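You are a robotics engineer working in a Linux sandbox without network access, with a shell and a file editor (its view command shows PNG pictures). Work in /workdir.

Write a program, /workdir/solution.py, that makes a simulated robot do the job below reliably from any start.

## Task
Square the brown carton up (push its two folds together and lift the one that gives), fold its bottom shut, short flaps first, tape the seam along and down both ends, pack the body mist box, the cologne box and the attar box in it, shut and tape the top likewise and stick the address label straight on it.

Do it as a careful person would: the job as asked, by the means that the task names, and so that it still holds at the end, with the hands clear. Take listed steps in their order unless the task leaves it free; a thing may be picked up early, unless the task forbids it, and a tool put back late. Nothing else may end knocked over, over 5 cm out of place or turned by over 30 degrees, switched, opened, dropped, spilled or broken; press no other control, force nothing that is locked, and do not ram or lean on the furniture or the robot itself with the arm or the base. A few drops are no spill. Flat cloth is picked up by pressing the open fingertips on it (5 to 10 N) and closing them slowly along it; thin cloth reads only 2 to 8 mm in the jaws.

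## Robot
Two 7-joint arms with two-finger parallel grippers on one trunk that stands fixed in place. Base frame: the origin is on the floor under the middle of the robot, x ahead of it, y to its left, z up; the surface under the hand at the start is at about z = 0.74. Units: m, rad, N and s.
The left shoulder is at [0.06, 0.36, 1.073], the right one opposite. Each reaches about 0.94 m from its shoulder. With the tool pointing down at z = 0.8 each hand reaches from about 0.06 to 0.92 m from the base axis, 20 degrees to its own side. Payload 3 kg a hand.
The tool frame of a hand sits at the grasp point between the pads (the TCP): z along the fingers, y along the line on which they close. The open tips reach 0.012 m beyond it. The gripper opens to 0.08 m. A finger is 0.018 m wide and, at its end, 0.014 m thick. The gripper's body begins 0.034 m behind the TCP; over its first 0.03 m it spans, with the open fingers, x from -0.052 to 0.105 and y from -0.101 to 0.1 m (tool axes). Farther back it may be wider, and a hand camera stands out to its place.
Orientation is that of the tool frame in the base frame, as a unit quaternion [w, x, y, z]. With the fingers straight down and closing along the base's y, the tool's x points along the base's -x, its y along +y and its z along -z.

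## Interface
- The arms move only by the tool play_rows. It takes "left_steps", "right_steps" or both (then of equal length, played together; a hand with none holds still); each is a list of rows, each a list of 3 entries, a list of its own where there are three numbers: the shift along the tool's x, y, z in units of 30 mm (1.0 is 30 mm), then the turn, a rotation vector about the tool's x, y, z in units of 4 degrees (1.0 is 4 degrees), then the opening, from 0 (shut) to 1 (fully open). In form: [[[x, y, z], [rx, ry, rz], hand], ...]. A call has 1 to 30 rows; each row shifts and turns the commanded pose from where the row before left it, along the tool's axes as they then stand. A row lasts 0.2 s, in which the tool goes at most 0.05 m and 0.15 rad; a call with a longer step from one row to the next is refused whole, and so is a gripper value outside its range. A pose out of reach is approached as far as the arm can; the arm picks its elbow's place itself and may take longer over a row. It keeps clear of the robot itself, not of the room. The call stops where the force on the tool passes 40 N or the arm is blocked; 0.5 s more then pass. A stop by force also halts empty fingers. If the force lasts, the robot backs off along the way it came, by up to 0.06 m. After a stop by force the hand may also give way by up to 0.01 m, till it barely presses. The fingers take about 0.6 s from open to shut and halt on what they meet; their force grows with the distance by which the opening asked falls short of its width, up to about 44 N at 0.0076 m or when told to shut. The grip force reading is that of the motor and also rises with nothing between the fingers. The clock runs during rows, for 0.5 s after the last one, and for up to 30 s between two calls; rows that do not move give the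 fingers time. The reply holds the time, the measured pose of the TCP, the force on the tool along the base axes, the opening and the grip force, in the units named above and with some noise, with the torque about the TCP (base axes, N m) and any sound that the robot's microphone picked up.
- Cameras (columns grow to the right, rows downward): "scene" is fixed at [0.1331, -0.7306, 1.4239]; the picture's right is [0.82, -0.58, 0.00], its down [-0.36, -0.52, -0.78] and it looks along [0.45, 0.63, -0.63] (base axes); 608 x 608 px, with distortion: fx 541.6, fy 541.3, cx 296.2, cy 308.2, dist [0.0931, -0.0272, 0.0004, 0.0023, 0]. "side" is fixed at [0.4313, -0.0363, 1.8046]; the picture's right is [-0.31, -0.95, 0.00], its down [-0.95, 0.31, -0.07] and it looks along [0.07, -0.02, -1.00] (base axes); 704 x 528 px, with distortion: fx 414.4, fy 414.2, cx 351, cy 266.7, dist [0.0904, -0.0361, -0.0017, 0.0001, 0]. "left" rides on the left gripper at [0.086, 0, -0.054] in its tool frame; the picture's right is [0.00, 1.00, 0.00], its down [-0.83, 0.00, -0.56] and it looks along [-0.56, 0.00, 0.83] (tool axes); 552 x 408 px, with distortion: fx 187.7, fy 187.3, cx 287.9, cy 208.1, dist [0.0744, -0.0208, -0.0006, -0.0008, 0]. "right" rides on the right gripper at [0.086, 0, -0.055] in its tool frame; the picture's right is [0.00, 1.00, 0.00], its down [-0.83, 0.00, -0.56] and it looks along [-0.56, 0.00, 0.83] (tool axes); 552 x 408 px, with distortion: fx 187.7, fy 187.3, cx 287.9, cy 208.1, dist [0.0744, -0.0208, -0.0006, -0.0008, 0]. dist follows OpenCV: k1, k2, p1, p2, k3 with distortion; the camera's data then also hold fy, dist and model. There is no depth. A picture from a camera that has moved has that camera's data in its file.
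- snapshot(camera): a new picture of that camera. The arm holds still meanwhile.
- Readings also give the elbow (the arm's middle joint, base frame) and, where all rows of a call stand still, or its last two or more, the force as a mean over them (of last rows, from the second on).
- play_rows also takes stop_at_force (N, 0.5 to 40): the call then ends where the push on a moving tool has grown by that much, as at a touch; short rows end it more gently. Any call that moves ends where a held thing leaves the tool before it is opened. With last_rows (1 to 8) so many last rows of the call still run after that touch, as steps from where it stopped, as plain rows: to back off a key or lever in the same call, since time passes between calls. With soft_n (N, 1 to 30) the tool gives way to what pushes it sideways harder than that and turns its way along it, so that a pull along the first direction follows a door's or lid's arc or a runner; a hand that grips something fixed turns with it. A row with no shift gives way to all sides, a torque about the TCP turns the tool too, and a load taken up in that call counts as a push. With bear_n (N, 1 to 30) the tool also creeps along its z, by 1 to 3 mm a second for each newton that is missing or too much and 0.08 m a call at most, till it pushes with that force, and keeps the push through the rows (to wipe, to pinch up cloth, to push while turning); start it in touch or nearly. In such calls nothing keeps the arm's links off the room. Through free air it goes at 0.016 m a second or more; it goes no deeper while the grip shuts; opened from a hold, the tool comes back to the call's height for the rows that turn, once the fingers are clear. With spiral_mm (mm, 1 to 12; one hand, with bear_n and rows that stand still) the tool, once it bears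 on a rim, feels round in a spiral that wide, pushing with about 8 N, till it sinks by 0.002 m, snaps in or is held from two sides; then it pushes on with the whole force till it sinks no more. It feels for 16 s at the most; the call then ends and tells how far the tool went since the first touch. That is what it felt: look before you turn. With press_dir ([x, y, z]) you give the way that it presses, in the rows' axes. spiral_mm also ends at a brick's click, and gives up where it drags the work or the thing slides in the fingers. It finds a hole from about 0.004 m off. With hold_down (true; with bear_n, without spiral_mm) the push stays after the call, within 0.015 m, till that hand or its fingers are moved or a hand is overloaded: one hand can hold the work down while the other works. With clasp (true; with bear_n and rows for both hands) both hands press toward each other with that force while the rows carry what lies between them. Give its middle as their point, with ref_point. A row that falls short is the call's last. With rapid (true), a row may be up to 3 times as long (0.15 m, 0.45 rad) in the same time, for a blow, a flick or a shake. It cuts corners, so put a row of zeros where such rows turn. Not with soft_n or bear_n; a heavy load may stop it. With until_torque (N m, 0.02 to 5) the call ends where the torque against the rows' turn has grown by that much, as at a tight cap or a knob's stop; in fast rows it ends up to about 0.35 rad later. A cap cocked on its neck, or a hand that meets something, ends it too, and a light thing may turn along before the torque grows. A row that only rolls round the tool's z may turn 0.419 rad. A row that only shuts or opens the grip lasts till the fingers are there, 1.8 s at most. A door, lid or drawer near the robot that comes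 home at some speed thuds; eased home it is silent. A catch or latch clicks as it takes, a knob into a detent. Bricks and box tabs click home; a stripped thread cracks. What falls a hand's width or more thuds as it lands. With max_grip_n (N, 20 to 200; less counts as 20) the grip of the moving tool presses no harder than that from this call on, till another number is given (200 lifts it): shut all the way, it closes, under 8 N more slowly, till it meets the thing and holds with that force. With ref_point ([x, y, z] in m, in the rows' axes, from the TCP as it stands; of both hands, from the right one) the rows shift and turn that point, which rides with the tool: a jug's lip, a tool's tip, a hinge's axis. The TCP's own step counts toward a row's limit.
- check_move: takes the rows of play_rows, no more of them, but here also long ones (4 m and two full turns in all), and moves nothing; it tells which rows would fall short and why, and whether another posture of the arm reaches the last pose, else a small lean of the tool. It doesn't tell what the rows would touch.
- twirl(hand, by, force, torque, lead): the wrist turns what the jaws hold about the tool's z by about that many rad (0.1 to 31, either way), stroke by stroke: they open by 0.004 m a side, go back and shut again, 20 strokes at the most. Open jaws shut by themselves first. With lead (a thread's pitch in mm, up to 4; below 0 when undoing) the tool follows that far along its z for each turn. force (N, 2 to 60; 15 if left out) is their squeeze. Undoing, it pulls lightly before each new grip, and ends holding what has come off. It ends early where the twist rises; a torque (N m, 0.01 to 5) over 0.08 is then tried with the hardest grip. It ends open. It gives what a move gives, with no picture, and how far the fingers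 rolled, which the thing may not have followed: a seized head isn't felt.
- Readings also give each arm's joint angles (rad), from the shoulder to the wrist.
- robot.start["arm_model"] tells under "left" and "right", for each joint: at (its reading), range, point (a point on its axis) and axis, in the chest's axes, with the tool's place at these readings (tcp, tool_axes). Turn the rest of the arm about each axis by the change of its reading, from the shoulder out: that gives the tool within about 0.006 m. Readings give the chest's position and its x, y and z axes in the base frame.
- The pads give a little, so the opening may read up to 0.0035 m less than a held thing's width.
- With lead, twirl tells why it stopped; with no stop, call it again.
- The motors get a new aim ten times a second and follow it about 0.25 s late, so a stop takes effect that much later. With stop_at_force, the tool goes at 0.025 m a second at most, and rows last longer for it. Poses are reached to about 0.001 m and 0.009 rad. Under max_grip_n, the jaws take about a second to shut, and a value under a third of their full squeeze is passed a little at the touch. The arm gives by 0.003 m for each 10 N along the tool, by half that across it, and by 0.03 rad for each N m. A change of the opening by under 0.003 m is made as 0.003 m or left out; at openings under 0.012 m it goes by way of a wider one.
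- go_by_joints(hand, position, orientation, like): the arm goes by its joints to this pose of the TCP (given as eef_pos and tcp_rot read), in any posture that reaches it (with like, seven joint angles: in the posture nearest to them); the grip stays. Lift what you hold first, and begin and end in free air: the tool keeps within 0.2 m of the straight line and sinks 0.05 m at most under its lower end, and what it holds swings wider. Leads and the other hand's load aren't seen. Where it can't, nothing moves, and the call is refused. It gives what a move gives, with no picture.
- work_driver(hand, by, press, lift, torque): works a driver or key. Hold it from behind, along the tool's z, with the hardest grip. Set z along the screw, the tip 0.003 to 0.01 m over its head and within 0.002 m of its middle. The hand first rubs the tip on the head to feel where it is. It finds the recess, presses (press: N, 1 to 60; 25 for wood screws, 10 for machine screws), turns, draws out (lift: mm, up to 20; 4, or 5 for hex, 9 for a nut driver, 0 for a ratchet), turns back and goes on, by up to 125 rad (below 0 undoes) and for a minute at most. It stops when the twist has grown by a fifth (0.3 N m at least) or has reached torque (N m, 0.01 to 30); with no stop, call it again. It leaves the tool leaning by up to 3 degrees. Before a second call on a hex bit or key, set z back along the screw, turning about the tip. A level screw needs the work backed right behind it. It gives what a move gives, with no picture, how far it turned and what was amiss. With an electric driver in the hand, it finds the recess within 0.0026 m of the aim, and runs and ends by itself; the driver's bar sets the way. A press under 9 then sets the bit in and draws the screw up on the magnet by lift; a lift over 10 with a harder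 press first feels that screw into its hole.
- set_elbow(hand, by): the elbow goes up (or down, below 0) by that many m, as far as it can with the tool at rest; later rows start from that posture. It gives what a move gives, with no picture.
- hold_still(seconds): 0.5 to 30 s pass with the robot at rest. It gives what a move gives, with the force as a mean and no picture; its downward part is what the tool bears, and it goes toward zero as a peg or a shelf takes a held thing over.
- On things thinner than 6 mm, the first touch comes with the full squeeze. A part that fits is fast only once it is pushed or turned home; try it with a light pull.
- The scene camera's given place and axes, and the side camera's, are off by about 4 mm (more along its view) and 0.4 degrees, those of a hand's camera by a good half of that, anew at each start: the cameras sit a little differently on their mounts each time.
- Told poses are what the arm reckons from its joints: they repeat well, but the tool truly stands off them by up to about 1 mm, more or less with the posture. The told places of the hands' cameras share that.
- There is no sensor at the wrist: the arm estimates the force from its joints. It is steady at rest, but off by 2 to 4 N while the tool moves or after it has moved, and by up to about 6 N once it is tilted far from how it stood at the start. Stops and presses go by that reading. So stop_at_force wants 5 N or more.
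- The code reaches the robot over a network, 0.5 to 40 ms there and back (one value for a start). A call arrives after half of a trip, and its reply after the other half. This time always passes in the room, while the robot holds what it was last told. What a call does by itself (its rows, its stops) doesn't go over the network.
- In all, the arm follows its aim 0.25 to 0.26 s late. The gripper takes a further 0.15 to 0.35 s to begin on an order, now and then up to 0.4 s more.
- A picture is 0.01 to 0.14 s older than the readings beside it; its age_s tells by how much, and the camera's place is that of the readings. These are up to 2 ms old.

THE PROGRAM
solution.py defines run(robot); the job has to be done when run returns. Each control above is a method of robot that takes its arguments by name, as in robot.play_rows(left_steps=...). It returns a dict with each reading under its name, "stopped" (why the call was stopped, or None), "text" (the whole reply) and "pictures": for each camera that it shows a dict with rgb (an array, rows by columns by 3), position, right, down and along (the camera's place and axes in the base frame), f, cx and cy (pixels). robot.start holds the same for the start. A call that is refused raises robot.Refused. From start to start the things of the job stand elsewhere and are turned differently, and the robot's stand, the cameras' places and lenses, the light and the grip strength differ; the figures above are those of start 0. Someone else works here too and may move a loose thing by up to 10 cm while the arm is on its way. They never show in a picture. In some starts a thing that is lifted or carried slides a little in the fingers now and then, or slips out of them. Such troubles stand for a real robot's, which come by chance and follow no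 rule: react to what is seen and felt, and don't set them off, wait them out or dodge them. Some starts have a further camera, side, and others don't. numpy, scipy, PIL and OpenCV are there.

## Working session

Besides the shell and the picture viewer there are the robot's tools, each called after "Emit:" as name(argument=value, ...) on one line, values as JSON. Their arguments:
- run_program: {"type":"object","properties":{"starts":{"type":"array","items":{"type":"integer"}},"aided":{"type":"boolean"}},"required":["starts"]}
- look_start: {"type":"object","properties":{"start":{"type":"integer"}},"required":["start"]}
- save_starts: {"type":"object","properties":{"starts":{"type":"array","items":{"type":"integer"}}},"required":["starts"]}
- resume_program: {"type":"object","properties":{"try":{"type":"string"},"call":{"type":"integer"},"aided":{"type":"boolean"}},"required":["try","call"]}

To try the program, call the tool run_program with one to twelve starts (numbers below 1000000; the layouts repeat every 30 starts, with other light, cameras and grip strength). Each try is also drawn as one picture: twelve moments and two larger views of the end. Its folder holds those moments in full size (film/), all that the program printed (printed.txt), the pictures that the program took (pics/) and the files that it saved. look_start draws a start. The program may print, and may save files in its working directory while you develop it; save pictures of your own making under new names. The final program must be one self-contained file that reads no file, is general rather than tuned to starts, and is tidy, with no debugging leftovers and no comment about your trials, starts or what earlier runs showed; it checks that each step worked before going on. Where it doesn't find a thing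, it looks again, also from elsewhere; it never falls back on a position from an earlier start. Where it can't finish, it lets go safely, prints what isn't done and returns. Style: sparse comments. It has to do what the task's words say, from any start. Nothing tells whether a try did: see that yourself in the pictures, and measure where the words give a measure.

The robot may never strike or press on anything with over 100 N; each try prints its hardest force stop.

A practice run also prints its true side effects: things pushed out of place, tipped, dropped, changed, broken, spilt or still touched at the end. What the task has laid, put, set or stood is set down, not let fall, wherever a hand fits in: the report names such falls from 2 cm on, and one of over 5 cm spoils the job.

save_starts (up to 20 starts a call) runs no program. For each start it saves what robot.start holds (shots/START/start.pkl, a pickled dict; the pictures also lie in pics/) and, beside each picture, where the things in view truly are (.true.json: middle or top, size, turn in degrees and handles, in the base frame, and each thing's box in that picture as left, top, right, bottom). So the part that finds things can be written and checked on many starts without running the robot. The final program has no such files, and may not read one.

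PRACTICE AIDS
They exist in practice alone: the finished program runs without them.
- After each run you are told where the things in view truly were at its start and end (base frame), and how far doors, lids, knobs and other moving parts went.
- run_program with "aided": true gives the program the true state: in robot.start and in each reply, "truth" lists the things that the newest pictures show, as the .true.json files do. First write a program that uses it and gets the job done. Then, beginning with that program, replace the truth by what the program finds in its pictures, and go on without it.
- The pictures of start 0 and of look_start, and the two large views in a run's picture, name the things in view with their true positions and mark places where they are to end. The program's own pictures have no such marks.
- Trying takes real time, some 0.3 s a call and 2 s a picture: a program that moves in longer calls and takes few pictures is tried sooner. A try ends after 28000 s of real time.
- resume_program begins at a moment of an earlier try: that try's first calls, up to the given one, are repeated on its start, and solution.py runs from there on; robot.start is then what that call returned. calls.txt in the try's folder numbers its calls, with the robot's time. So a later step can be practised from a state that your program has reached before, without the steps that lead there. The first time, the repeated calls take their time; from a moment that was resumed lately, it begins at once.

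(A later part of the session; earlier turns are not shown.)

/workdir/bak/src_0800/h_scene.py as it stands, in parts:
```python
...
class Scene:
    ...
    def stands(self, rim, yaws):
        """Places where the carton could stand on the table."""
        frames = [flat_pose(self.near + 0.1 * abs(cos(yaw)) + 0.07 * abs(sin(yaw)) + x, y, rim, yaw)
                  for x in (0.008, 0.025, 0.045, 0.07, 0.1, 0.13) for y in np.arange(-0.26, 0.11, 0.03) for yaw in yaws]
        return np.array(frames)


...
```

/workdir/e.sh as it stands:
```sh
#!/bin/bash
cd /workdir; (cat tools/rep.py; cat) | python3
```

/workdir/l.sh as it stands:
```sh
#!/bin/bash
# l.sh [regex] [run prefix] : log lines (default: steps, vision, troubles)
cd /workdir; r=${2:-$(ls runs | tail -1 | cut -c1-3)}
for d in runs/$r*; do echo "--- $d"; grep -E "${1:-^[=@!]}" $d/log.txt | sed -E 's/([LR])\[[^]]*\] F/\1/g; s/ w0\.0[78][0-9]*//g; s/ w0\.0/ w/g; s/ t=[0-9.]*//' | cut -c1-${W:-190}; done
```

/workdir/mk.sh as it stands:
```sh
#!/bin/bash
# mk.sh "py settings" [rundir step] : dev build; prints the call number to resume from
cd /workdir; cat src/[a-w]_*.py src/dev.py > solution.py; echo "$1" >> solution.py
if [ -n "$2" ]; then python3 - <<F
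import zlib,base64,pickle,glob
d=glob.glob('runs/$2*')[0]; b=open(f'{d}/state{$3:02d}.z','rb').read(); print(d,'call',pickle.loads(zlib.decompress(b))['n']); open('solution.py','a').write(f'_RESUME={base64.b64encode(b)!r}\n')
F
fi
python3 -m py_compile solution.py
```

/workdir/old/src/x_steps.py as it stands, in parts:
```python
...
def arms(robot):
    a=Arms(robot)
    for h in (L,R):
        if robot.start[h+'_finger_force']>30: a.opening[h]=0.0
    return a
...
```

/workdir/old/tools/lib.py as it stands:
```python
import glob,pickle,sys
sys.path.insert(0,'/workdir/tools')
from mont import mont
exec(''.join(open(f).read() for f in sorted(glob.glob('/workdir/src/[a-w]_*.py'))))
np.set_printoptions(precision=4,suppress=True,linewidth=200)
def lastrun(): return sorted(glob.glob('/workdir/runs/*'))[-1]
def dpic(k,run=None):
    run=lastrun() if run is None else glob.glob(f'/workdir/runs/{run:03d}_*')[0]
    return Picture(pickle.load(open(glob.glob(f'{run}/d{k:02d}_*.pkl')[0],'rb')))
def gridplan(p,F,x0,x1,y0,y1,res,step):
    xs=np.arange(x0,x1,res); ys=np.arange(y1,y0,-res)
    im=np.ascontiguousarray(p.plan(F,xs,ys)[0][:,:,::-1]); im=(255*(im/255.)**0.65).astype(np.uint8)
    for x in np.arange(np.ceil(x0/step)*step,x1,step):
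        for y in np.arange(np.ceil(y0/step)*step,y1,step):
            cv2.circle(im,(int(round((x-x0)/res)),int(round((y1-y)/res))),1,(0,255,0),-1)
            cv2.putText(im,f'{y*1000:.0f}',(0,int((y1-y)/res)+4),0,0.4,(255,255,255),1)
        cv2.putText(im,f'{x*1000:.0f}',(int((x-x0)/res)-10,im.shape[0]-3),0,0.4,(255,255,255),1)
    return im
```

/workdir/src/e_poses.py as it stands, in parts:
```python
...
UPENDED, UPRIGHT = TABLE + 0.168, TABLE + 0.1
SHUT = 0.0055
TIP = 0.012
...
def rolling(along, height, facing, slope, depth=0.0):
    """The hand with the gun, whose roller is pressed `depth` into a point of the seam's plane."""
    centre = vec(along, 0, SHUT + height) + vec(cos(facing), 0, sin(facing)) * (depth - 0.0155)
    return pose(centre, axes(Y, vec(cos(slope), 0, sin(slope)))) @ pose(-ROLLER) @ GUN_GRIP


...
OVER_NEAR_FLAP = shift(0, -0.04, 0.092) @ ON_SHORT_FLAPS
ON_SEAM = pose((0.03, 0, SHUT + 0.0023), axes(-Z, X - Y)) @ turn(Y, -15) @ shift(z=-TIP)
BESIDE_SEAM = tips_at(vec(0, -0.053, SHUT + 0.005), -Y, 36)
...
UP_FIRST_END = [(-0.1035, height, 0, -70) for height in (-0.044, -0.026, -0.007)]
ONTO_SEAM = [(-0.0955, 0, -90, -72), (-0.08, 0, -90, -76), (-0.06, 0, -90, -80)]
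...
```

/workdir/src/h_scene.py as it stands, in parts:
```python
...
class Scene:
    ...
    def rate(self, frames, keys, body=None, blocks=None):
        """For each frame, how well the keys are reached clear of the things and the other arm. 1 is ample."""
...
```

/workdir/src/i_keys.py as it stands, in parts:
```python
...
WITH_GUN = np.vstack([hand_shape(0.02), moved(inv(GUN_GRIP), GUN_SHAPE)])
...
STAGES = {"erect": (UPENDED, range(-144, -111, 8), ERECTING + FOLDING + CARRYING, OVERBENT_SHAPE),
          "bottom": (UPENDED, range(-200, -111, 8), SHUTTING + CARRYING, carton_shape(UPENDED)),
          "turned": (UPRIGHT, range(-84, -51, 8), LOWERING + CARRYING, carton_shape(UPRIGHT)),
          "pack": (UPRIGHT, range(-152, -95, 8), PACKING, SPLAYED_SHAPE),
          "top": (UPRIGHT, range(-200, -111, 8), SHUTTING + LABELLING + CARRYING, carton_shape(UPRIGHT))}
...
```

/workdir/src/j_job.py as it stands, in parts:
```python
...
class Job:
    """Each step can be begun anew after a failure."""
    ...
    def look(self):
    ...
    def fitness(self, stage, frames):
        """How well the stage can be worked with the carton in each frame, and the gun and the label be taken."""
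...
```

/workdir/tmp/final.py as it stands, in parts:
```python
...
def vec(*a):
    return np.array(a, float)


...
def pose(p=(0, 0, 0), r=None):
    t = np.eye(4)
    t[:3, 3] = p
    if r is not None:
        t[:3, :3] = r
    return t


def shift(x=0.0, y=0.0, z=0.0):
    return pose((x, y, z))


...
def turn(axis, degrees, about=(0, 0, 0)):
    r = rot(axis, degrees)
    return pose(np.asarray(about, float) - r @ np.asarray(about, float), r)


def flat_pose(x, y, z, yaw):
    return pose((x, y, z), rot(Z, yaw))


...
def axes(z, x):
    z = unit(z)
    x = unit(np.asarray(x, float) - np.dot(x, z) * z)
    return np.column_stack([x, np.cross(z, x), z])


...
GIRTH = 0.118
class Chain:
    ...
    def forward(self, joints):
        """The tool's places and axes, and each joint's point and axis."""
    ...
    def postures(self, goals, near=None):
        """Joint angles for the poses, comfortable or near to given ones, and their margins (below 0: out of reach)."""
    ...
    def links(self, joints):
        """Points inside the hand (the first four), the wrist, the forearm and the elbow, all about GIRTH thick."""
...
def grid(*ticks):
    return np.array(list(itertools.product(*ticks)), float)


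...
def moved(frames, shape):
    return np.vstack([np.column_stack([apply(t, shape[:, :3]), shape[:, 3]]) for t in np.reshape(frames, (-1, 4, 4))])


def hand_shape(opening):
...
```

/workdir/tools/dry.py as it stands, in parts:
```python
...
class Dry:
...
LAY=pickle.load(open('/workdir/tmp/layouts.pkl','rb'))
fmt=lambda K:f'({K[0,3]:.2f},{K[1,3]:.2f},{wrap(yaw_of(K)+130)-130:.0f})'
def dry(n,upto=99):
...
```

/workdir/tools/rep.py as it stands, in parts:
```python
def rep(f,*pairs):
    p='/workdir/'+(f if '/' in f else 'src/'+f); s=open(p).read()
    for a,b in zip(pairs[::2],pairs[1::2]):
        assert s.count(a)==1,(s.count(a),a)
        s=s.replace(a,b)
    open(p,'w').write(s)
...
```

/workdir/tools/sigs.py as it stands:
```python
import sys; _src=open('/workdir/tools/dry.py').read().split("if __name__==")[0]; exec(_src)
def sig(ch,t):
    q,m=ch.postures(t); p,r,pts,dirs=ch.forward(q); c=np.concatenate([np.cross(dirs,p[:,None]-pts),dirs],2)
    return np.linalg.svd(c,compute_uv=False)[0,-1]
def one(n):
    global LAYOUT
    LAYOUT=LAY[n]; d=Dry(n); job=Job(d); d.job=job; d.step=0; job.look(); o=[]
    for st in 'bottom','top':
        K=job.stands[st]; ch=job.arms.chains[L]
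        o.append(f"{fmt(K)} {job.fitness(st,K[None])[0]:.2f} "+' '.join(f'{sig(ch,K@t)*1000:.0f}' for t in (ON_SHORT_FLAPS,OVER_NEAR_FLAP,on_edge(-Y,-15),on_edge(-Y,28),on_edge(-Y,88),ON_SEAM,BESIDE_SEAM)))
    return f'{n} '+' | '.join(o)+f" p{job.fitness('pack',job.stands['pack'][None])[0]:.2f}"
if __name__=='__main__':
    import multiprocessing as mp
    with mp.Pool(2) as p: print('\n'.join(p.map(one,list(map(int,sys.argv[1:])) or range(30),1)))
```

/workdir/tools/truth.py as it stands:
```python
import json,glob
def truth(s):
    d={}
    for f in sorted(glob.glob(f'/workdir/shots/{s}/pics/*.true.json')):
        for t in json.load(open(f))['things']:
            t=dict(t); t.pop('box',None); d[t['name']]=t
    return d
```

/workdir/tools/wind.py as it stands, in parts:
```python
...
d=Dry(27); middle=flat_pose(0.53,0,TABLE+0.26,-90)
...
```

```bash
cd /workdir; cat > tmp/s14.py <<'E'
import sys; _src=open('/workdir/tools/dry.py').read().split("if __name__==")[0]; exec(_src)
np.set_printoptions(precision=2,suppress=True,linewidth=150)
def sig(ch,t):
    q,m=ch.postures(t); p,r,pts,dirs=ch.forward(q); c=np.concatenate([np.cross(dirs,p[:,None]-pts),dirs],2)
    return q[0],round(m[0],2),round(np.linalg.svd(c,compute_uv=False)[0,-1],3)
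n=14
LAYOUT=LAY[n]; d=Dry(n); job=Job(d); d.job=job; d.step=0
ch=job.arms.chains[L]
print({k:fmt(v) if hasattr(v,'shape') and v.shape==(4,4) else v for k,v in LAYOUT.items()})
for K in flat_pose(0.42,0.17,UPRIGHT,-163),flat_pose(0.44,0.10,UPRIGHT,-163),flat_pose(0.45,0.21,UPRIGHT,-176):
  for lean in 15,10,5,0:
    o=pose((0.03, 0, SHUT + 0.0023), axes(-Z, X - Y)) @ turn(Y, -lean) @ shift(z=-TIP)
    print(fmt(K),lean,*sig(ch,K@o))
E
OMP_NUM_THREADS=1 python3 tmp/s14.py | cut -c1-900
```

```text
{'places': {'flat carton': array([[-0.1 ,  0.99,  0.  ,  0.47],
       [-0.99, -0.1 ,  0.  , -0.15],
       [ 0.  ,  0.  ,  1.  ,  0.74],
       [ 0.  ,  0.  ,  0.  ,  1.  ]]), 'tape gun': array([[ 0.97, -0.22,  0.  ,  0.45],
       [ 0.22,  0.97,  0.  , -0.48],
       [ 0.  ,  0.  ,  1.  ,  0.74],
       [ 0.  ,  0.  ,  0.  ,  1.  ]]), 'label': array([[ 0.44,  0.9 ,  0.  ,  0.62],
       [-0.9 ,  0.44,  0.  ,  0.12],
       [ 0.  ,  0.  ,  1.  ,  0.74],
       [ 0.  ,  0.  ,  0.  ,  1.  ]]), 'leaflet': array([[ 0.19,  0.98,  0.  ,  0.81],
       [-0.98,  0.19,  0.  , -0.25],
       [ 0.  ,  0.  ,  1.  ,  0.74],
       [ 0.  ,  0.  ,  0.  ,  1.  ]]), 'body mist box': array([[-0.05,  1.  ,  0.  ,  0.33],
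       [-1.  , -0.05,  0.  ,  0.15],
       [ 0.  ,  0.  ,  1.  ,  0.74],
       [ 0.  ,  0.  ,  0.  ,  1.  ]]), 'cologne box': array([[ 0.82,  0.57,  0.  ,  0.48],
       [-0.57,  0.82,  0.  ,  0.12],
       [ 0.  ,  0.  ,  1.  ,  0.74],
       [ 0.  ,  0.  ,  0.  ,  1.  ]]), 'attar box': array([[-0.93, -0.36,  0.  ,  0.47],
       [ 0.36, -0.93,  0.  ,  0.29],
       [ 0.  ,  0.  ,  1.  ,  0.74],
       [ 0.  ,  0.  ,  0.  ,  1.  ]]), 'feeder': array([[ 0.44,  0.9 ,  0.  ,  0.62],
       [-0.9 ,  0.44,  0.  ,  0.12],
       [ 0.  ,  0.  ,  1.  ,  0.74],
       [ 0.  ,  0.  ,  0.  ,  1.  ]])}, 'near': np.float64(0.2200000000000001), 'left': np.float64(0.4800000000000013), 'bare': array([[False, False, False, ..., False, False, False],
       [False, False, False, ..., False, False, False],
       [False, False, False, ..., False, False, False],
       ...,
       [False, False, False, ..., False, False, False],
       [False, False, False, ..., False, False, False],
       [False, False, False, ..., False, False, False]], shape=(210, 320))}
(0.42,0.17,-163) 15 [ 0.22 -0.02  0.27  2.93 -0.21 -0.02  0.22] 0.12 0.015
(0.42,0.17,-163) 10 [ 0.27 -0.04  0.27  2.88 -0.    0.12  0.06] 0.2 0.068
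(0.42,0.17,-163) 5 [ 0.27 -0.03  0.27  2.83  0.02  0.26  0.04] 0.27 0.113
(0.42,0.17,-163) 0 [ 0.27 -0.02  0.27  2.77  0.01  0.39  0.04] 0.34 0.147
(0.44,0.10,-163) 15 [ 0.3   0.1   0.25  2.72 -0.59  0.07  0.64] 0.22 0.047
(0.44,0.10,-163) 10 [ 0.31  0.09  0.3   2.7  -0.26  0.19  0.37] 0.34 0.082
(0.44,0.10,-163) 5 [ 0.32  0.1   0.32  2.65 -0.14  0.32  0.27] 0.47 0.123
(0.44,0.10,-163) 0 [ 0.32  0.11  0.32  2.59 -0.08  0.44  0.22] 0.58 0.158
(0.45,0.21,-176) 15 [ 0.27 -0.    0.27  2.85  0.84  0.06 -1.  ] 0.21 0.05
(0.45,0.21,-176) 10 [ 0.23 -0.02  0.22  2.85  0.34  0.15 -0.6 ] 0.24 0.1
(0.45,0.21,-176) 5 [ 0.21 -0.02  0.2   2.81  0.12  0.27 -0.42] 0.29 0.144
(0.45,0.21,-176) 0 [ 0.2  -0.01  0.2   2.76  0.    0.39 -0.32] 0.36 0.163
```

```bash
cd /workdir; cat > tmp/s14.py <<'E'
import sys; _src=open('/workdir/tools/dry.py').read().split("if __name__==")[0]; exec(_src)
np.set_printoptions(precision=2,suppress=True,linewidth=150)
def sig(ch,t):
    q,m=ch.postures(t); p,r,pts,dirs=ch.forward(q); c=np.concatenate([np.cross(dirs,p[:,None]-pts),dirs],2)
    return q,m,np.linalg.svd(c,compute_uv=False)[:,-1]
n=14
LAYOUT=LAY[n]; d=Dry(n); job=Job(d); d.job=job; d.step=0; job.look()
ch=job.arms.chains[L]; sc=job.scene
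print({k:fmt(v) for k,v in job.stands.items()})
opts=grid(np.arange(0.34,0.52,0.02),np.arange(-0.15,0.35,0.02),range(-200,-111,6))
fr=vec(*(flat_pose(x,y,UPRIGHT,yaw) for x,y,yaw in opts))
f=job.fitness('top',fr); q,m,s=sig(ch,fr@ON_SEAM)
r=sc.rate(fr,*STAGES['top'][2:]); r0=sc.rate(fr,*STAGES['top'][2:],blocks=[(pose((9,9,9)),(0,0,0))])
g=np.minimum(f,(s-0.015)*7/0.25)
for i in np.argsort(-g)[:14]: print(opts[i],f"{g[i]:.2f} fit {f[i]:.2f} rate {r[i]:.2f} free {r0[i]:.2f} s {s[i]:.3f}",q[i])
E
OMP_NUM_THREADS=1 python3 tmp/s14.py | cut -c1-300
```

```text
{'bottom': '(0.43,0.01,-144)', 'erect': '(0.43,0.01,-144)', 'pack': '(0.44,0.07,-141)', 'top': '(0.42,0.17,-163)', 'turned': '(0.44,0.07,-76)'}
[   0.42    0.21 -170.  ] 0.54 fit 0.59 rate 0.59 free 0.59 s 0.034 [ 0.35 -0.05  0.28  2.92  0.89  0.01 -0.87]
[   0.42    0.23 -170.  ] 0.41 fit 0.41 rate 0.41 free 0.41 s 0.035 [ 0.33 -0.07  0.26  2.93  0.99  0.03 -1.  ]
[   0.4     0.21 -170.  ] 0.38 fit 0.38 rate 0.38 free 0.38 s 0.030 [ 0.42 -0.09  0.27  2.96  1.    0.   -0.91]
[   0.4     0.23 -170.  ] 0.33 fit 0.33 rate 0.33 free 0.33 s 0.031 [ 0.39 -0.1   0.26  2.97  1.08  0.02 -1.04]
[   0.4     0.19 -170.  ] 0.31 fit 0.31 rate 0.31 free 0.42 s 0.029 [ 0.44 -0.07  0.28  2.96  0.86 -0.01 -0.75]
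[   0.42    0.19 -164.  ] 0.31 fit 0.31 rate 0.31 free 0.31 s 0.028 [ 0.35 -0.04  0.23  2.95  0.33 -0.03 -0.26]
[   0.4     0.25 -170.  ] 0.27 fit 0.27 rate 0.27 free 0.27 s 0.032 [ 0.36 -0.12  0.24  2.98  1.14  0.03 -1.14]
[   0.4     0.09 -146.  ] 0.25 fit 0.25 rate 0.25 free 0.25 s 0.060 [ 0.33  0.07  0.31  2.72 -0.84  0.18  1.27]
[   0.38    0.21 -176.  ] 0.24 fit 0.24 rate 0.24 free 0.24 s 0.033 [ 0.43 -0.13  0.31  2.99  1.18  0.03 -1.14]
[   0.38    0.07 -146.  ] 0.23 fit 0.23 rate 0.23 free 0.23 s 0.063 [ 0.37  0.07  0.35  2.72 -0.85  0.2   1.34]
[   0.44    0.21 -170.  ] 0.21 fit 0.21 rate 0.21 free 0.21 s 0.039 [ 0.3  -0.02  0.27  2.88  0.78  0.02 -0.81]
[   0.42    0.15 -158.  ] 0.19 fit 0.19 rate 0.19 free 0.19 s 0.027 [ 0.23  0.01  0.22  2.85 -0.68  0.03  0.73]
[   0.4     0.17 -164.  ] 0.19 fit 0.24 rate 0.24 free 0.24 s 0.022 [ 0.27 -0.06  0.29  2.98 -0.04 -0.04  0.11]
[   0.4     0.19 -164.  ] 0.16 fit 0.16 rate 0.16 free 0.16 s 0.035 [ 0.45 -0.08  0.16  3.01  0.29 -0.05 -0.19]
```

```bash
cd /workdir; cat > tmp/s14.py <<'E'
import sys; _src=open('/workdir/tools/dry.py').read().split("if __name__==")[0]; exec(_src)
np.set_printoptions(precision=3,suppress=True,linewidth=150)
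def sig(ch,t):
    q,m=ch.postures(t); p,r,pts,dirs=ch.forward(q); c=np.concatenate([np.cross(dirs,p[:,None]-pts),dirs],2)
    return q,m,np.linalg.svd(c,compute_uv=False)[:,-1]
n=14
LAYOUT=LAY[n]; d=Dry(n); job=Job(d); d.job=job; d.step=0
cl,cr=job.arms.chains[L],job.arms.chains[R]
pts=[(*UP_FIRST_END[0][:3], -65, -0.02),UP_FIRST_END[0],UP_FIRST_END[-1],*ONTO_SEAM]
for lean in 15,12,10,5:
    o=pose((0.03, 0, SHUT + 0.0023), axes(-Z, X - Y)) @ turn(Y, -lean) @ shift(z=-TIP)
    res=[]
    for p in pts:
        a=moved(o,hand_shape(0.045)); b=moved(rolling(*p),WITH_GUN)
        res.append((np.linalg.norm(a[:,None,:3]-b[None,:,:3],axis=2)-a[:,None,3]-b[None,:,3]).min())
    print(lean,'hand',np.array(res), 'cam low',moved(o,hand_shape(.045))[-3])
    for K in flat_pose(0.42,0.17,UPRIGHT,-163),flat_pose(0.44,0.10,UPRIGHT,-163),flat_pose(0.45,0.21,UPRIGHT,-176),flat_pose(0.43,0.01,UPENDED,-144),flat_pose(.34,-.12,UPENDED,-120),flat_pose(.65,.04,UPENDED,-200),flat_pose(.6,-.08,UPRIGHT,-200):
        q,m,s=sig(cl,K@o); la=cl.links(q); r=[]
        for p in pts:
            lb=cr.links(cr.postures(K@rolling(*p))[0]); ap=np.linalg.norm(la[:,:,None]-lb[:,None],axis=3); ap[:,:4,:4]=1; r.append(ap.min()-GIRTH)
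        print('   ',fmt(K),f'm {m[0]:.2f} s {s[0]:.3f}',np.array(r))
E
OMP_NUM_THREADS=1 python3 tmp/s14.py | cut -c1-300
```

```text
15 hand [0.125 0.104 0.093 0.069 0.056 0.04 ] cam low [ 0.111 -0.081  0.059  0.024]
    (0.42,0.17,-163) m 0.12 s 0.015 [0.201 0.183 0.189 0.181 0.171 0.159]
    (0.44,0.10,-163) m 0.22 s 0.047 [0.203 0.184 0.185 0.165 0.151 0.137]
    (0.45,0.21,-176) m 0.21 s 0.050 [0.206 0.187 0.194 0.187 0.175 0.148]
    (0.43,0.01,-144) m 0.58 s 0.127 [0.094 0.119 0.127 0.125 0.112 0.101]
    (0.34,-0.12,-120) m 0.26 s 0.180 [0.013 0.036 0.05  0.053 0.037 0.024]
    (0.65,0.04,-200) m 0.69 s 0.187 [0.201 0.182 0.188 0.179 0.168 0.156]
    (0.60,-0.08,-200) m 0.56 s 0.184 [0.212 0.193 0.2   0.19  0.177 0.165]
12 hand [0.122 0.101 0.09  0.066 0.053 0.037] cam low [ 0.109 -0.079  0.065  0.024]
    (0.42,0.17,-163) m 0.18 s 0.047 [0.195 0.177 0.183 0.174 0.162 0.151]
    (0.44,0.10,-163) m 0.29 s 0.066 [0.197 0.179 0.185 0.172 0.157 0.143]
    (0.45,0.21,-176) m 0.23 s 0.075 [0.2   0.182 0.189 0.177 0.166 0.15 ]
    (0.43,0.01,-144) m 0.62 s 0.140 [0.093 0.117 0.126 0.124 0.111 0.1  ]
    (0.34,-0.12,-120) m 0.32 s 0.179 [0.01  0.034 0.049 0.045 0.031 0.019]
    (0.65,0.04,-200) m 0.75 s 0.187 [0.195 0.176 0.182 0.172 0.161 0.149]
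    (0.60,-0.08,-200) m 0.63 s 0.182 [0.207 0.187 0.194 0.18  0.168 0.156]
10 hand [0.121 0.1   0.088 0.064 0.051 0.032] cam low [ 0.107 -0.077  0.069  0.024]
    (0.42,0.17,-163) m 0.20 s 0.068 [0.191 0.173 0.18  0.167 0.156 0.145]
    (0.44,0.10,-163) m 0.34 s 0.082 [0.194 0.175 0.181 0.168 0.157 0.142]
    (0.45,0.21,-176) m 0.24 s 0.100 [0.196 0.178 0.184 0.171 0.16  0.148]
    (0.43,0.01,-144) m 0.65 s 0.149 [0.092 0.117 0.123 0.123 0.11  0.099]
    (0.34,-0.12,-120) m 0.36 s 0.178 [0.009 0.034 0.049 0.041 0.027 0.016]
    (0.65,0.04,-200) m 0.79 s 0.186 [0.191 0.172 0.178 0.166 0.154 0.143]
    (0.60,-0.08,-200) m 0.68 s 0.180 [0.203 0.183 0.188 0.174 0.162 0.149]
5 hand [0.116 0.094 0.084 0.059 0.045 0.019] cam low [ 0.103 -0.073  0.078  0.024]
    (0.42,0.17,-163) m 0.27 s 0.113 [0.181 0.163 0.164 0.152 0.141 0.127]
    (0.44,0.10,-163) m 0.47 s 0.123 [0.175 0.165 0.166 0.153 0.141 0.128]
    (0.45,0.21,-176) m 0.29 s 0.144 [0.186 0.168 0.168 0.155 0.143 0.13 ]
    (0.43,0.01,-144) m 0.74 s 0.169 [0.092 0.106 0.109 0.116 0.104 0.093]
    (0.34,-0.12,-120) m 0.48 s 0.177 [0.009 0.037 0.053 0.031 0.019 0.011]
    (0.65,0.04,-200) m 0.90 s 0.181 [0.182 0.163 0.164 0.15  0.139 0.126]
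    (0.60,-0.08,-200) m 0.81 s 0.173 [0.193 0.173 0.172 0.158 0.145 0.13 ]
```

```bash
cd /workdir; ./e.sh <<'E'
rep('e_poses.py',"ON_SEAM = pose((0.03, 0, SHUT + 0.0023), axes(-Z, X - Y)) @ turn(Y, -15)","ON_SEAM = pose((0.03, 0, SHUT + 0.0017), axes(-Z, X - Y)) @ turn(Y, -11)")
E
./mk.sh "_FAILS=10" ; OMP_NUM_THREADS=1 python3 tools/sigs.py > tmp/sigs1.txt; cat tmp/sigs1.txt
```

```text
0 (0.46,-0.02,-149) 0.80 191 201 81 73 104 164 60 | (0.50,0.10,-176) 1.00 203 213 201 189 154 125 172 p1.00
1 (0.43,0.02,-144) 0.80 180 204 67 60 82 140 49 | (0.47,0.14,-173) 1.00 180 209 174 166 130 91 152 p1.00
2 (0.42,0.04,-144) 0.65 177 204 67 63 84 133 54 | (0.46,0.14,-173) 1.00 177 208 171 163 128 88 150 p1.00
3 (0.42,0.04,-144) 0.69 179 204 68 64 84 135 54 | (0.44,0.15,-168) 1.00 162 197 144 139 107 69 130 p1.00
4 (0.42,0.03,-144) 0.71 177 203 66 60 81 135 50 | (0.46,0.15,-173) 1.00 173 206 169 161 126 85 149 p1.00
5 (0.42,-0.03,-144) 0.46 179 197 57 41 73 153 30 | (0.45,0.21,-176) 0.93 175 203 182 172 134 87 160 p0.80
6 (0.49,-0.07,-152) 0.83 191 192 85 77 135 187 62 | (0.54,0.07,-181) 1.00 208 209 222 208 178 163 194 p1.00
7 (0.43,0.02,-144) 0.79 180 204 67 60 82 140 49 | (0.47,0.11,-168) 0.96 178 206 153 147 115 89 135 p1.00
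8 (0.48,-0.05,-152) 0.81 193 196 89 81 126 181 66 | (0.48,0.13,-173) 1.00 186 212 178 170 135 98 155 p1.00
9 (0.50,-0.08,-157) 0.79 188 189 107 99 153 189 83 | (0.53,0.08,-179) 1.00 209 211 223 204 170 148 187 p1.00
10 (0.43,0.01,-144) 0.81 182 203 67 57 81 145 46 | (0.44,0.15,-168) 1.00 162 197 144 139 107 69 130 p1.00
11 (0.47,-0.04,-149) 0.82 192 198 77 69 111 173 55 | (0.46,0.13,-171) 0.99 177 207 164 157 123 87 144 p1.00
12 (0.43,0.01,-144) 0.81 182 203 67 58 81 145 46 | (0.44,0.15,-168) 1.00 162 197 144 139 107 69 130 p1.00
13 (0.45,-0.00,-147) 0.79 187 203 76 68 93 152 56 | (0.50,0.10,-176) 1.00 203 214 201 189 154 125 172 p1.00
14 (0.43,0.01,-144) 0.82 181 203 67 57 81 145 46 | (0.41,0.18,-165) 0.53 147 179 123 121 93 64 116 p0.65
15 (0.42,0.03,-144) 0.77 178 204 67 61 82 137 51 | (0.44,0.15,-168) 1.00 162 197 144 139 107 69 130 p1.00
16 (0.48,-0.05,-152) 0.82 193 196 89 81 126 181 66 | (0.56,0.05,-184) 1.00 202 203 215 205 184 181 197 p1.00
17 (0.46,-0.02,-147) 0.78 190 201 73 65 98 164 52 | (0.47,0.11,-168) 0.96 178 206 153 147 115 89 135 p1.00
18 (0.41,0.03,-144) 0.64 175 203 65 59 81 133 50 | (0.44,0.15,-168) 1.00 162 197 144 139 107 69 130 p1.00
19 (0.34,-0.12,-120) 0.43 168 172 61 90 113 179 78 | (0.44,0.16,-171) 1.00 162 197 153 147 114 75 137 p0.84
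20 (0.47,-0.03,-149) 0.81 192 199 79 71 109 170 58 | (0.51,0.09,-176) 0.99 205 213 203 190 156 131 172 p1.00
21 (0.48,-0.05,-152) 0.81 193 196 89 81 126 181 66 | (0.45,0.20,-176) 0.94 173 202 180 170 133 87 158 p1.00
22 (0.47,-0.04,-149) 0.82 192 198 77 69 111 173 55 | (0.46,0.14,-173) 1.00 176 208 171 163 128 88 150 p0.98
23 (0.47,-0.04,-149) 0.82 192 198 77 69 111 173 55 | (0.45,0.14,-168) 0.99 165 200 146 141 109 72 131 p0.98
24 (0.43,0.01,-144) 0.81 181 203 67 57 81 145 46 | (0.44,0.15,-168) 1.00 162 197 144 139 107 69 130 p1.00
25 (0.46,-0.02,-149) 0.81 191 201 81 73 104 164 60 | (0.47,0.16,-176) 1.00 186 213 190 181 143 101 167 p1.00
26 (0.65,0.04,-200) -0.09 164 156 158 163 164 186 164 | (0.60,-0.08,-200) 0.64 155 157 169 166 159 181 165 p1.00
27 (0.46,-0.02,-149) 0.81 191 201 81 74 105 164 60 | (0.46,0.14,-171) 1.00 174 206 162 156 122 83 144 p1.00
28 (0.51,-0.10,-157) 0.83 183 185 103 96 160 187 79 | (0.51,0.10,-179) 1.00 206 214 217 203 165 133 184 p1.00
29 (0.48,-0.05,-152) 0.81 193 196 89 81 126 181 66 | (0.54,0.07,-181) 1.00 208 209 223 208 177 159 193 p1.00
```

```bash
cd /workdir; cat ds.sh t.sh; (OMP_NUM_THREADS=1 nohup python3 tools/dry.py > tmp/dry.txt 2>&1 &) ; tail -5 solution.py
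```

```text
#!/bin/bash
awk '/^==/{h=$2; next} {print h, $0}' /workdir/tmp/dry.txt | grep -vE " l.body-K=2$| ..q4=0.0.$" | cut -c1-120
#!/bin/bash
# troubles of a run
cd /workdir; W=400 ./l.sh '^!|== done' $1 | grep -vE "^!#[0-9]+ (put\.|pack ).*force on the tool changed|^!#[0-9]+ [a-z_./J]+ [LR][^a-z]*(w[0-9]* *)?([LR][^a-z]*(w[0-9]* *)?)?hardest" | sed -E "s/hand out of reach, approached as far as the arm can/OOR/; s/; the comma.*(one|far a?|as far) +\|/ |/; s/stopped in row [0-9]+ \((left|right) hand\): //; s/the held thing left the tool(; the comman?)?/SLIP/" | cut -c1-${W:-150}
        except Exception:
            log('!CRASH', _tb.format_exc()); raise
        if k in _PEEK: spy.snapshot('scene', f'after{k}')
    job.arms.rest(*HANDS); log('== done real', round(_time.time() - _T0))
_FAILS=10
```

Emit:
run_program(starts=[132,134,138,112], aided=true)

```text
start 132: the program ran to its end; ended at 994 s after 551 calls; force stops 0; side effects: cologne box was let fall 2 cm into its place; picture: runs/084_start132/film.png
truly, at the start (base frame, m): brown carton middle [0.358, -0.123, 0.742], turned -92.0 degrees; body mist box middle [0.31, 0.092, 0.758], turned -124.0 degrees; brown carton inside top [0.313, -0.121, 0.813], turned -92.0 degrees; cologne box middle [0.472, 0.124, 0.758], turned -6.0 degrees; attar box middle [0.6, 0.212, 0.758], turned 97.0 degrees; address label middle [0.556, -0.081, 0.815], turned -84.0 degrees; carton leaflet middle [0.803, -0.256, 0.873], turned -89.0 degrees; label feeder middle [0.599, -0.077, 0.777], turned -84.0 degrees; brown carton back top flap middle [0.438, -0.266, 0.751], turned to 0.0 degrees (shut 90.0, open 0.0); brown carton right top flap middle [0.433, -0.296, 0.744], turned to -0.0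 degrees (shut 90.0, open 0.0); brown carton front top flap middle [0.444, -0.126, 0.742], turned to 0.0 degrees (shut 90.0, open 0.0); red tape gun middle [0.492, -0.5, 0.769], turned -6.0 degrees; brown carton left top flap middle [0.441, -0.096, 0.748], turned to 0.0 degrees (shut 90.0, open 0.0); brown carton back wall middle [0.352, -0.262, 0.751], turned to 178.0 degrees (shut 90.0, open 0.0); brown carton right wall middle [0.351, -0.293, 0.744], turned to 2.0 degrees (shut 90.0, open 0.0); brown carton left wall middle [0.359, -0.093, 0.748], turned to 2.0 degrees (shut 90.0, open 0.0)
truly, at the end (base frame, m): brown carton middle [0.47, 0.071, 0.792], turned -174.0 degrees; body mist box middle [0.407, 0.143, 0.765], turned 5.0 degrees; brown carton inside top [0.462, 0.142, 0.748], turned -174.0 degrees; cologne box middle [0.516, 0.154, 0.765], turned 11.0 degrees; attar box middle [0.461, 0.152, 0.761], turned -173.0 degrees; address label middle [0.466, 0.111, 0.845], turned -84.0 degrees; brown carton back top flap middle [0.458, 0.178, 0.843], turned to 90.3 degrees (shut 90.0, open 0.0); brown carton left top flap middle [0.528, 0.149, 0.839], turned to 89.9 degrees (shut 90.0, open 0.0); brown carton back wall middle [0.454, 0.214, 0.792], turned to 90.1 degrees (shut 90.0, open 0.0); brown carton right top flap middle [0.396, 0.135, 0.839], turned to 89.9 degrees (shut 90.0, open 0.0); brown carton front top flap middle [0.466, 0.106, 0.843], turned to 90.3 degrees (shut 90.0, open 0.0); brown carton left wall middle [0.563, 0.153, 0.792], turned to 89.9 degrees (shut 90.0, open 0.0); red tape gun middle [0.513, -0.505, 0.769], turned -6.0 degrees; brown carton right wall middle [0.361, 0.131, 0.792], turned to 89.9 degrees (shut 90.0, open 0.0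); brown carton back bottom flap middle [0.458, 0.178, 0.742], turned to 90.0 degrees (shut 90.0, open 0.0); brown carton left bottom flap middle [0.528, 0.149, 0.745], turned to 89.7 degrees (shut 90.0, open 0.0)
truly, parts that move: brown carton back top flap turns from 90 (shut) to 0 (open) degrees: 0 at the start, -78.8 to 90.4 on the way, 90.3 at the end; brown carton right top flap turns from 90 (shut) to 0 (open) degrees: -0 at the start, -98.3 to 140.8 on the way, 89.9 at the end; brown carton front top flap turns from 90 (shut) to 0 (open) degrees: 0 at the start, -79.1 to 90.3 on the way, 90.3 at the end; brown carton left top flap turns from 90 (shut) to 0 (open) degrees: 0 at the start, -97.4 to 140.8 on the way, 89.9 at the end; brown carton back wall turns from 90 (shut) to 0 (open) degrees: 178 at the start, 45 to 178 on the way, 90.1 at the end; brown carton right wall turns from 90 (shut) to 0 (open) degrees: 2 at the start, 2 to 135 on the way, 89.9 at the end; brown carton left wall turns from 90 (shut) to 0 (open) degrees: 2 at the start, 2 to 135 on the way, 89.9 at the end; brown carton right bottom flap turns from 90 (shut) to 0 (open) degrees: -0 at the start, -0 to 155.4 on the way, 89.7 at the end

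start 134: the program ran to its end; ended at 978 s after 547 calls; force stops 0; side effects: body mist box was let fall 2 cm into its place; cologne box was let fall 2 cm into its place; picture: runs/084_start134/film.png
truly, at the start (base frame, m): brown carton middle [0.479, -0.076, 0.742], turned -96.0 degrees; body mist box middle [0.333, 0.146, 0.758], turned 177.0 degrees; brown carton inside top [0.434, -0.071, 0.813], turned -96.0 degrees; cologne box middle [0.485, 0.117, 0.758], turned -125.0 degrees; attar box middle [0.475, 0.289, 0.758], turned 69.0 degrees; address label middle [0.615, 0.125, 0.815], turned -64.0 degrees; brown carton left wall middle [0.482, -0.046, 0.748], turned to 2.0 degrees (shut 90.0, open 0.0); brown carton back wall middle [0.463, -0.215, 0.751], turned to 178.0 degrees (shut 90.0, open 0.0); brown carton left top flap middle [0.564, -0.055, 0.748], turned to 0.0 degrees (shut 90.0, open 0.0); brown carton front top flap middle [0.564, -0.086, 0.742], turned to 0.0 degrees (shut 90.0, open 0.0); brown carton back top flap middle [0.549, -0.225, 0.751], turned to 0.0 degrees (shut 90.0, open 0.0); brown carton right wall middle [0.46, -0.246, 0.744], turned to 2.0 degrees (shut 90.0, open 0.0); brown carton right top flap middle [0.542, -0.254, 0.744], turned to -0.0 degrees (shut 90.0, open 0.0); brown carton left bottom flap middle [0.4, -0.037, 0.748], turned to 0.0 degrees (shut 90.0, open 0.0); brown carton front bottom flap middle [0.393, -0.067, 0.742], turned to 0.0 degrees (shut 90.0, open 0.0); brown carton back bottom flap middle [0.377, -0.206, 0.751], turned to 0.0 degrees (shut 90.0, open 0.0)
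truly, at the end (base frame, m): brown carton middle [0.432, 0.114, 0.792], turned -165.0 degrees; body mist box middle [0.358, 0.175, 0.765], turned -168.0 degrees; brown carton inside top [0.413, 0.183, 0.748], turned -165.0 degrees; cologne box middle [0.465, 0.2, 0.765], turned -162.0 degrees; attar box middle [0.41, 0.192, 0.761], turned -166.0 degrees; address label middle [0.425, 0.147, 0.845], turned -75.0 degrees; brown carton back top flap middle [0.404, 0.218, 0.843], turned to 90.2 degrees (shut 90.0, open 0.0); brown carton left top flap middle [0.477, 0.2, 0.839], turned to 90.0 degrees (shut 90.0, open 0.0); brown carton front top flap middle [0.422, 0.148, 0.843], turned to 90.3 degrees (shut 90.0, open 0.0); brown carton back wall middle [0.395, 0.253, 0.792], turned to 89.9 degrees (shut 90.0, open 0.0); brown carton left wall middle [0.512, 0.21, 0.792], turned to 90.1 degrees (shut 90.0, open 0.0); brown carton right top flap middle [0.349, 0.166, 0.839], turned to 90.0 degrees (shut 90.0, open 0.0); red tape gun middle [0.465, -0.483, 0.769], turned 11.0 degrees; brown carton left bottom flap middle [0.477, 0.2, 0.745], turned to 89.7 degrees (shut 90.0, open 0.0); brown carton back bottom flap middle [0.404, 0.218, 0.742], turned to 90.0 degrees (shut 90.0, open 0.0); brown carton right wall middle [0.315, 0.157, 0.792], turned to 90.1 degrees (shut 90.0, open 0.0)
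truly, parts that move: brown carton left wall turns from 90 (shut) to 0 (open) degrees: 2 at the start, 2 to 135 on the way, 90.1 at the end; brown carton back wall turns from 90 (shut) to 0 (open) degrees: 178 at the start, 45 to 178 on the way, 89.9 at the end; brown carton left top flap turns from 90 (shut) to 0 (open) degrees: 0 at the start, -98.3 to 140.8 on the way, 90 at the end; brown carton front top flap turns from 90 (shut) to 0 (open) degrees: 0 at the start, -79.2 to 90.3 on the way, 90.3 at the end; brown carton back top flap turns from 90 (shut) to 0 (open) degrees: 0 at the start, -79 to 90.4 on the way, 90.2 at the end; brown carton right wall turns from 90 (shut) to 0 (open) degrees: 2 at the start, 2 to 135 on the way, 90.1 at the end; brown carton right top flap turns from 90 (shut) to 0 (open) degrees: -0 at the start, -98.4 to 139.3 on the way, 90 at the end; brown carton left bottom flap turns from 90 (shut) to 0 (open) degrees: 0 at the start, 0 to 153.9 on the way, 89.7 at the end

start 138: the program ran to its end; ended at 1005 s after 553 calls; force stops 0; side effects: attar box was let fall 2 cm into its place; picture: runs/084_start138/film.png
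truly, at the start (base frame, m): brown carton middle [0.464, -0.149, 0.742], turned -85.0 degrees; body mist box middle [0.37, 0.132, 0.758], turned -145.0 degrees; brown carton inside top [0.419, -0.154, 0.813], turned -85.0 degrees; cologne box middle [0.508, 0.098, 0.758], turned 21.0 degrees; attar box middle [0.316, 0.286, 0.758], turned -84.0 degrees; address label middle [0.595, 0.002, 0.815], turned -86.0 degrees; carton leaflet middle [0.753, -0.318, 0.873], turned -84.0 degrees; brown carton back top flap middle [0.563, -0.281, 0.751], turned to 0.0 degrees (shut 90.0, open 0.0); brown carton right top flap middle [0.561, -0.311, 0.744], turned to -0.0 degrees (shut 90.0, open 0.0); brown carton back wall middle [0.477, -0.289, 0.751], turned to 178.0 degrees (shut 90.0, open 0.0); brown carton front top flap middle [0.55, -0.142, 0.742], turned to 0.0 degrees (shut 90.0, open 0.0); brown carton right wall middle [0.479, -0.319, 0.744], turned to 2.0 degrees (shut 90.0, open 0.0); brown carton left top flap middle [0.543, -0.112, 0.748], turned to 0.0 degrees (shut 90.0, open 0.0); brown carton left wall middle [0.461, -0.119, 0.748], turned to 2.0 degrees (shut 90.0, open 0.0); brown carton back bottom flap middle [0.391, -0.297, 0.751], turned to 0.0 degrees (shut 90.0, open 0.0); brown carton right bottom flap middle [0.397, -0.326, 0.744], turned to -0.0 degrees (shut 90.0, open 0.0)
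truly, at the end (base frame, m): brown carton middle [0.458, 0.079, 0.792], turned -168.0 degrees; body mist box middle [0.387, 0.145, 0.765], turned 11.0 degrees; brown carton inside top [0.444, 0.15, 0.748], turned -168.0 degrees; cologne box middle [0.497, 0.162, 0.765], turned 18.0 degrees; attar box middle [0.438, 0.157, 0.761], turned -169.0 degrees; address label middle [0.452, 0.118, 0.845], turned -79.0 degrees; brown carton back top flap middle [0.436, 0.185, 0.843], turned to 90.3 degrees (shut 90.0, open 0.0); brown carton left top flap middle [0.508, 0.164, 0.839], turned to 90.0 degrees (shut 90.0, open 0.0); brown carton back wall middle [0.429, 0.22, 0.792], turned to 90.1 degrees (shut 90.0, open 0.0); brown carton front top flap middle [0.451, 0.114, 0.843], turned to 90.3 degrees (shut 90.0, open 0.0); brown carton right top flap middle [0.379, 0.136, 0.839], turned to 90.0 degrees (shut 90.0, open 0.0); brown carton left wall middle [0.543, 0.171, 0.792], turned to 89.9 degrees (shut 90.0, open 0.0); red tape gun middle [0.474, -0.489, 0.769], turned -1.0 degrees; carton leaflet middle [0.753, -0.318, 0.873], turned -84.0 degrees; brown carton back bottom flap middle [0.436, 0.185, 0.742], turned to 90.0 degrees (shut 90.0, open 0.0); brown carton right wall middle [0.344, 0.129, 0.792], turned to 89.9 degrees (shut 90.0, open 0.0)
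truly, parts that move: brown carton back top flap turns from 90 (shut) to 0 (open) degrees: 0 at the start, -78.3 to 90.3 on the way, 90.3 at the end; brown carton right top flap turns from 90 (shut) to 0 (open) degrees: -0 at the start, -97.6 to 140.7 on the way, 90 at the end; brown carton back wall turns from 90 (shut) to 0 (open) degrees: 178 at the start, 45 to 178 on the way, 90.1 at the end; brown carton front top flap turns from 90 (shut) to 0 (open) degrees: 0 at the start, -79.4 to 90.3 on the way, 90.3 at the end; brown carton right wall turns from 90 (shut) to 0 (open) degrees: 2 at the start, 2 to 135 on the way, 89.9 at the end; brown carton left top flap turns from 90 (shut) to 0 (open) degrees: 0 at the start, -98.1 to 140.7 on the way, 90 at the end; brown carton left wall turns from 90 (shut) to 0 (open) degrees: 2 at the start, 2 to 135 on the way, 89.9 at the end; brown carton back bottom flap turns from 90 (shut) to 0 (open) degrees: 0 at the start, -1.4 to 90.3 on the way, 90 at the end

start 112: the program ran to its end; ended at 993 s after 555 calls; force stops 0; side effects: attar box was let fall 2 cm into its place; picture: runs/084_start112/film.png
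truly, at the start (base frame, m): brown carton middle [0.403, -0.099, 0.742], turned -78.0 degrees; body mist box middle [0.445, 0.163, 0.758], turned -51.0 degrees; brown carton inside top [0.359, -0.108, 0.813], turned -78.0 degrees; cologne box middle [0.591, 0.179, 0.758], turned -90.0 degrees; attar box middle [0.311, 0.082, 0.758], turned -91.0 degrees; address label middle [0.635, 0.027, 0.815], turned -81.0 degrees; brown carton back top flap middle [0.516, -0.218, 0.751], turned to 0.0 degrees (shut 90.0, open 0.0); brown carton right top flap middle [0.518, -0.249, 0.744], turned to -0.0 degrees (shut 90.0, open 0.0); brown carton back wall middle [0.432, -0.236, 0.751], turned to 178.0 degrees (shut 90.0, open 0.0); brown carton front top flap middle [0.487, -0.082, 0.742], turned to 0.0 degrees (shut 90.0, open 0.0); label feeder middle [0.678, 0.034, 0.777], turned -81.0 degrees; brown carton left top flap middle [0.477, -0.053, 0.748], turned to 0.0 degrees (shut 90.0, open 0.0); brown carton right wall middle [0.438, -0.266, 0.744], turned to 2.0 degrees (shut 90.0, open 0.0); brown carton left wall middle [0.397, -0.07, 0.748], turned to 2.0 degrees (shut 90.0, open 0.0); brown carton back bottom flap middle [0.347, -0.254, 0.751], turned to 0.0 degrees (shut 90.0, open 0.0); brown carton right bottom flap middle [0.357, -0.283, 0.744], turned to -0.0 degrees (shut 90.0, open 0.0)
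truly, at the end (base frame, m): brown carton middle [0.458, 0.078, 0.792], turned -168.0 degrees; body mist box middle [0.387, 0.146, 0.765], turned 10.0 degrees; brown carton inside top [0.443, 0.148, 0.748], turned -168.0 degrees; cologne box middle [0.496, 0.164, 0.765], turned -163.0 degrees; attar box middle [0.439, 0.157, 0.761], turned -169.0 degrees; address label middle [0.452, 0.117, 0.845], turned -79.0 degrees; brown carton back top flap middle [0.436, 0.184, 0.843], turned to 90.3 degrees (shut 90.0, open 0.0); brown carton left top flap middle [0.508, 0.162, 0.839], turned to 89.9 degrees (shut 90.0, open 0.0); brown carton back wall middle [0.428, 0.218, 0.792], turned to 90.1 degrees (shut 90.0, open 0.0); brown carton front top flap middle [0.451, 0.113, 0.843], turned to 90.3 degrees (shut 90.0, open 0.0); brown carton right top flap middle [0.378, 0.134, 0.839], turned to 89.9 degrees (shut 90.0, open 0.0); brown carton left wall middle [0.543, 0.17, 0.792], turned to 89.9 degrees (shut 90.0, open 0.0); red tape gun middle [0.567, -0.475, 0.769], turned 2.0 degrees; brown carton back bottom flap middle [0.436, 0.184, 0.742], turned to 90.0 degrees (shut 90.0, open 0.0); brown carton right wall middle [0.344, 0.127, 0.792], turned to 89.9 degrees (shut 90.0, open 0.0); brown carton left bottom flap middle [0.508, 0.162, 0.745], turned to 89.7 degrees (shut 90.0, open 0.0)
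truly, parts that move: brown carton back top flap turns from 90 (shut) to 0 (open) degrees: 0 at the start, -78.9 to 90.3 on the way, 90.3 at the end; brown carton right top flap turns from 90 (shut) to 0 (open) degrees: -0 at the start, -97.8 to 140.7 on the way, 89.9 at the end; brown carton back wall turns from 90 (shut) to 0 (open) degrees: 178 at the start, 45 to 178 on the way, 90.1 at the end; brown carton front top flap turns from 90 (shut) to 0 (open) degrees: 0 at the start, -79 to 90.4 on the way, 90.3 at the end; brown carton left top flap turns from 90 (shut) to 0 (open) degrees: 0 at the start, -97.8 to 140.8 on the way, 89.9 at the end; brown carton right wall turns from 90 (shut) to 0 (open) degrees: 2 at the start, 2 to 135 on the way, 89.9 at the end; brown carton left wall turns from 90 (shut) to 0 (open) degrees: 2 at the start, 2 to 135 on the way, 89.9 at the end; brown carton back bottom flap turns from 90 (shut) to 0 (open) degrees: 0 at the start, -1.5 to 90.4 on the way, 90 at the end
```

```bash
cd /workdir; W=170 ./t.sh 084 | head -30; ./ds.sh | head -40; pgrep -f tools/dry.py | wc -l
```

```text
--- runs/084_start112
== done real 1321
--- runs/084_start132
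== done real 1331
--- runs/084_start134
== done real 1324
--- runs/084_start138
!#60 carry.put L[0,-2,0] w306 SLIP | attar =[683,307,758]y144t0
!FAILED SLIP park put carry travel
== done real 1347
1   11.lay_label:752<stick_label r.JUMP=-28
4   11.take_label:731<stick_label r.JUMP=-36
7   1.carry:418<put l.JUMP=-29
12   1.squeeze:491<erect r.cam-tape=8
17   1.lay_out:476<squeeze ARMS=6
17   1.lay_out:477<squeeze ARMS=6
17   1.lay_out:479<squeeze ARMS=7
19   3.fold_long:597<shut ARMS=6
19   3._rpress<roll r.body~wrist=7
27   11.lay_label:752<stick_label r.JUMP=-71
0
```

```bash
cd /workdir; grep -n "JUMP" -B12 -A6 tools/dry.py | cut -c1-220 | head -60; sed -n 752p src/j_job.py; sed -n 731p src/j_job.py; grep -c == tmp/dry.txt
```

```text
100-                if q is None: w[h[0]+'.REACH']=-1
101-                else: s.q[h]=q
102-            if os.environ.get('TR') and re.search(os.environ['TR'],tag) and (i%int(os.environ.get('EV',4))==0 or i==n-1): print(tag,i,*[f'{h[0]} {s.T[h][:3,3].round(2)} {s.q[h].round(2)}'+(f' easy {s.ch[h].postures(s
103-            if acc>0.02 or i==n-1: s.check(w,hs,boxes); acc=0
104-        s.clock+=0.2*n+0.5; s.n+=1
105-        for k,d in w.items():
106-            if d<0.008: s.worst.setdefault(tag,{})[k]=min(d,s.worst.get(tag,{}).get(k,9))
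107-        return s.reply()
108-    def go_by_joints(s,hand,position,orientation,like):
109-        q=follow(s.ch[hand],s.T[hand],like)
110-        if q is None: raise s.Refused()
111-        d=gap(fwd(s.ch[hand],(q+s.q[hand])/2)[0],s.T[hand])[0]
112:        if d>0.025: s.worst.setdefault(s.tag(),{})[hand[0]+'.JUMP']=-d
113-        s.q[hand]=q; s.n+=1; s.jumps+=1; s.clock+=1.7; return s.reply()
114-    def hold_still(s,seconds): s.clock+=seconds; s.n+=1; return s.reply()
115-from scipy.spatial.distance import cdist
116-J0=sum(len(open(f).read().split('\n'))-1 for f in sorted(glob.glob('/workdir/src/[a-i]_*.py')))
117-exec(open('/workdir/tools/stubs.py').read())
118-LAY=pickle.load(open('/workdir/tmp/layouts.pkl','rb'))
        arms.reach(right=carton @ labelling(0.03) @ LABEL_HELD @ inv(held), level=TABLE + 0.22)
        arms.reach(right=place @ shift(0.05) @ LABEL_GRIP, grip=0.04, level=TABLE + 0.22)
30
```

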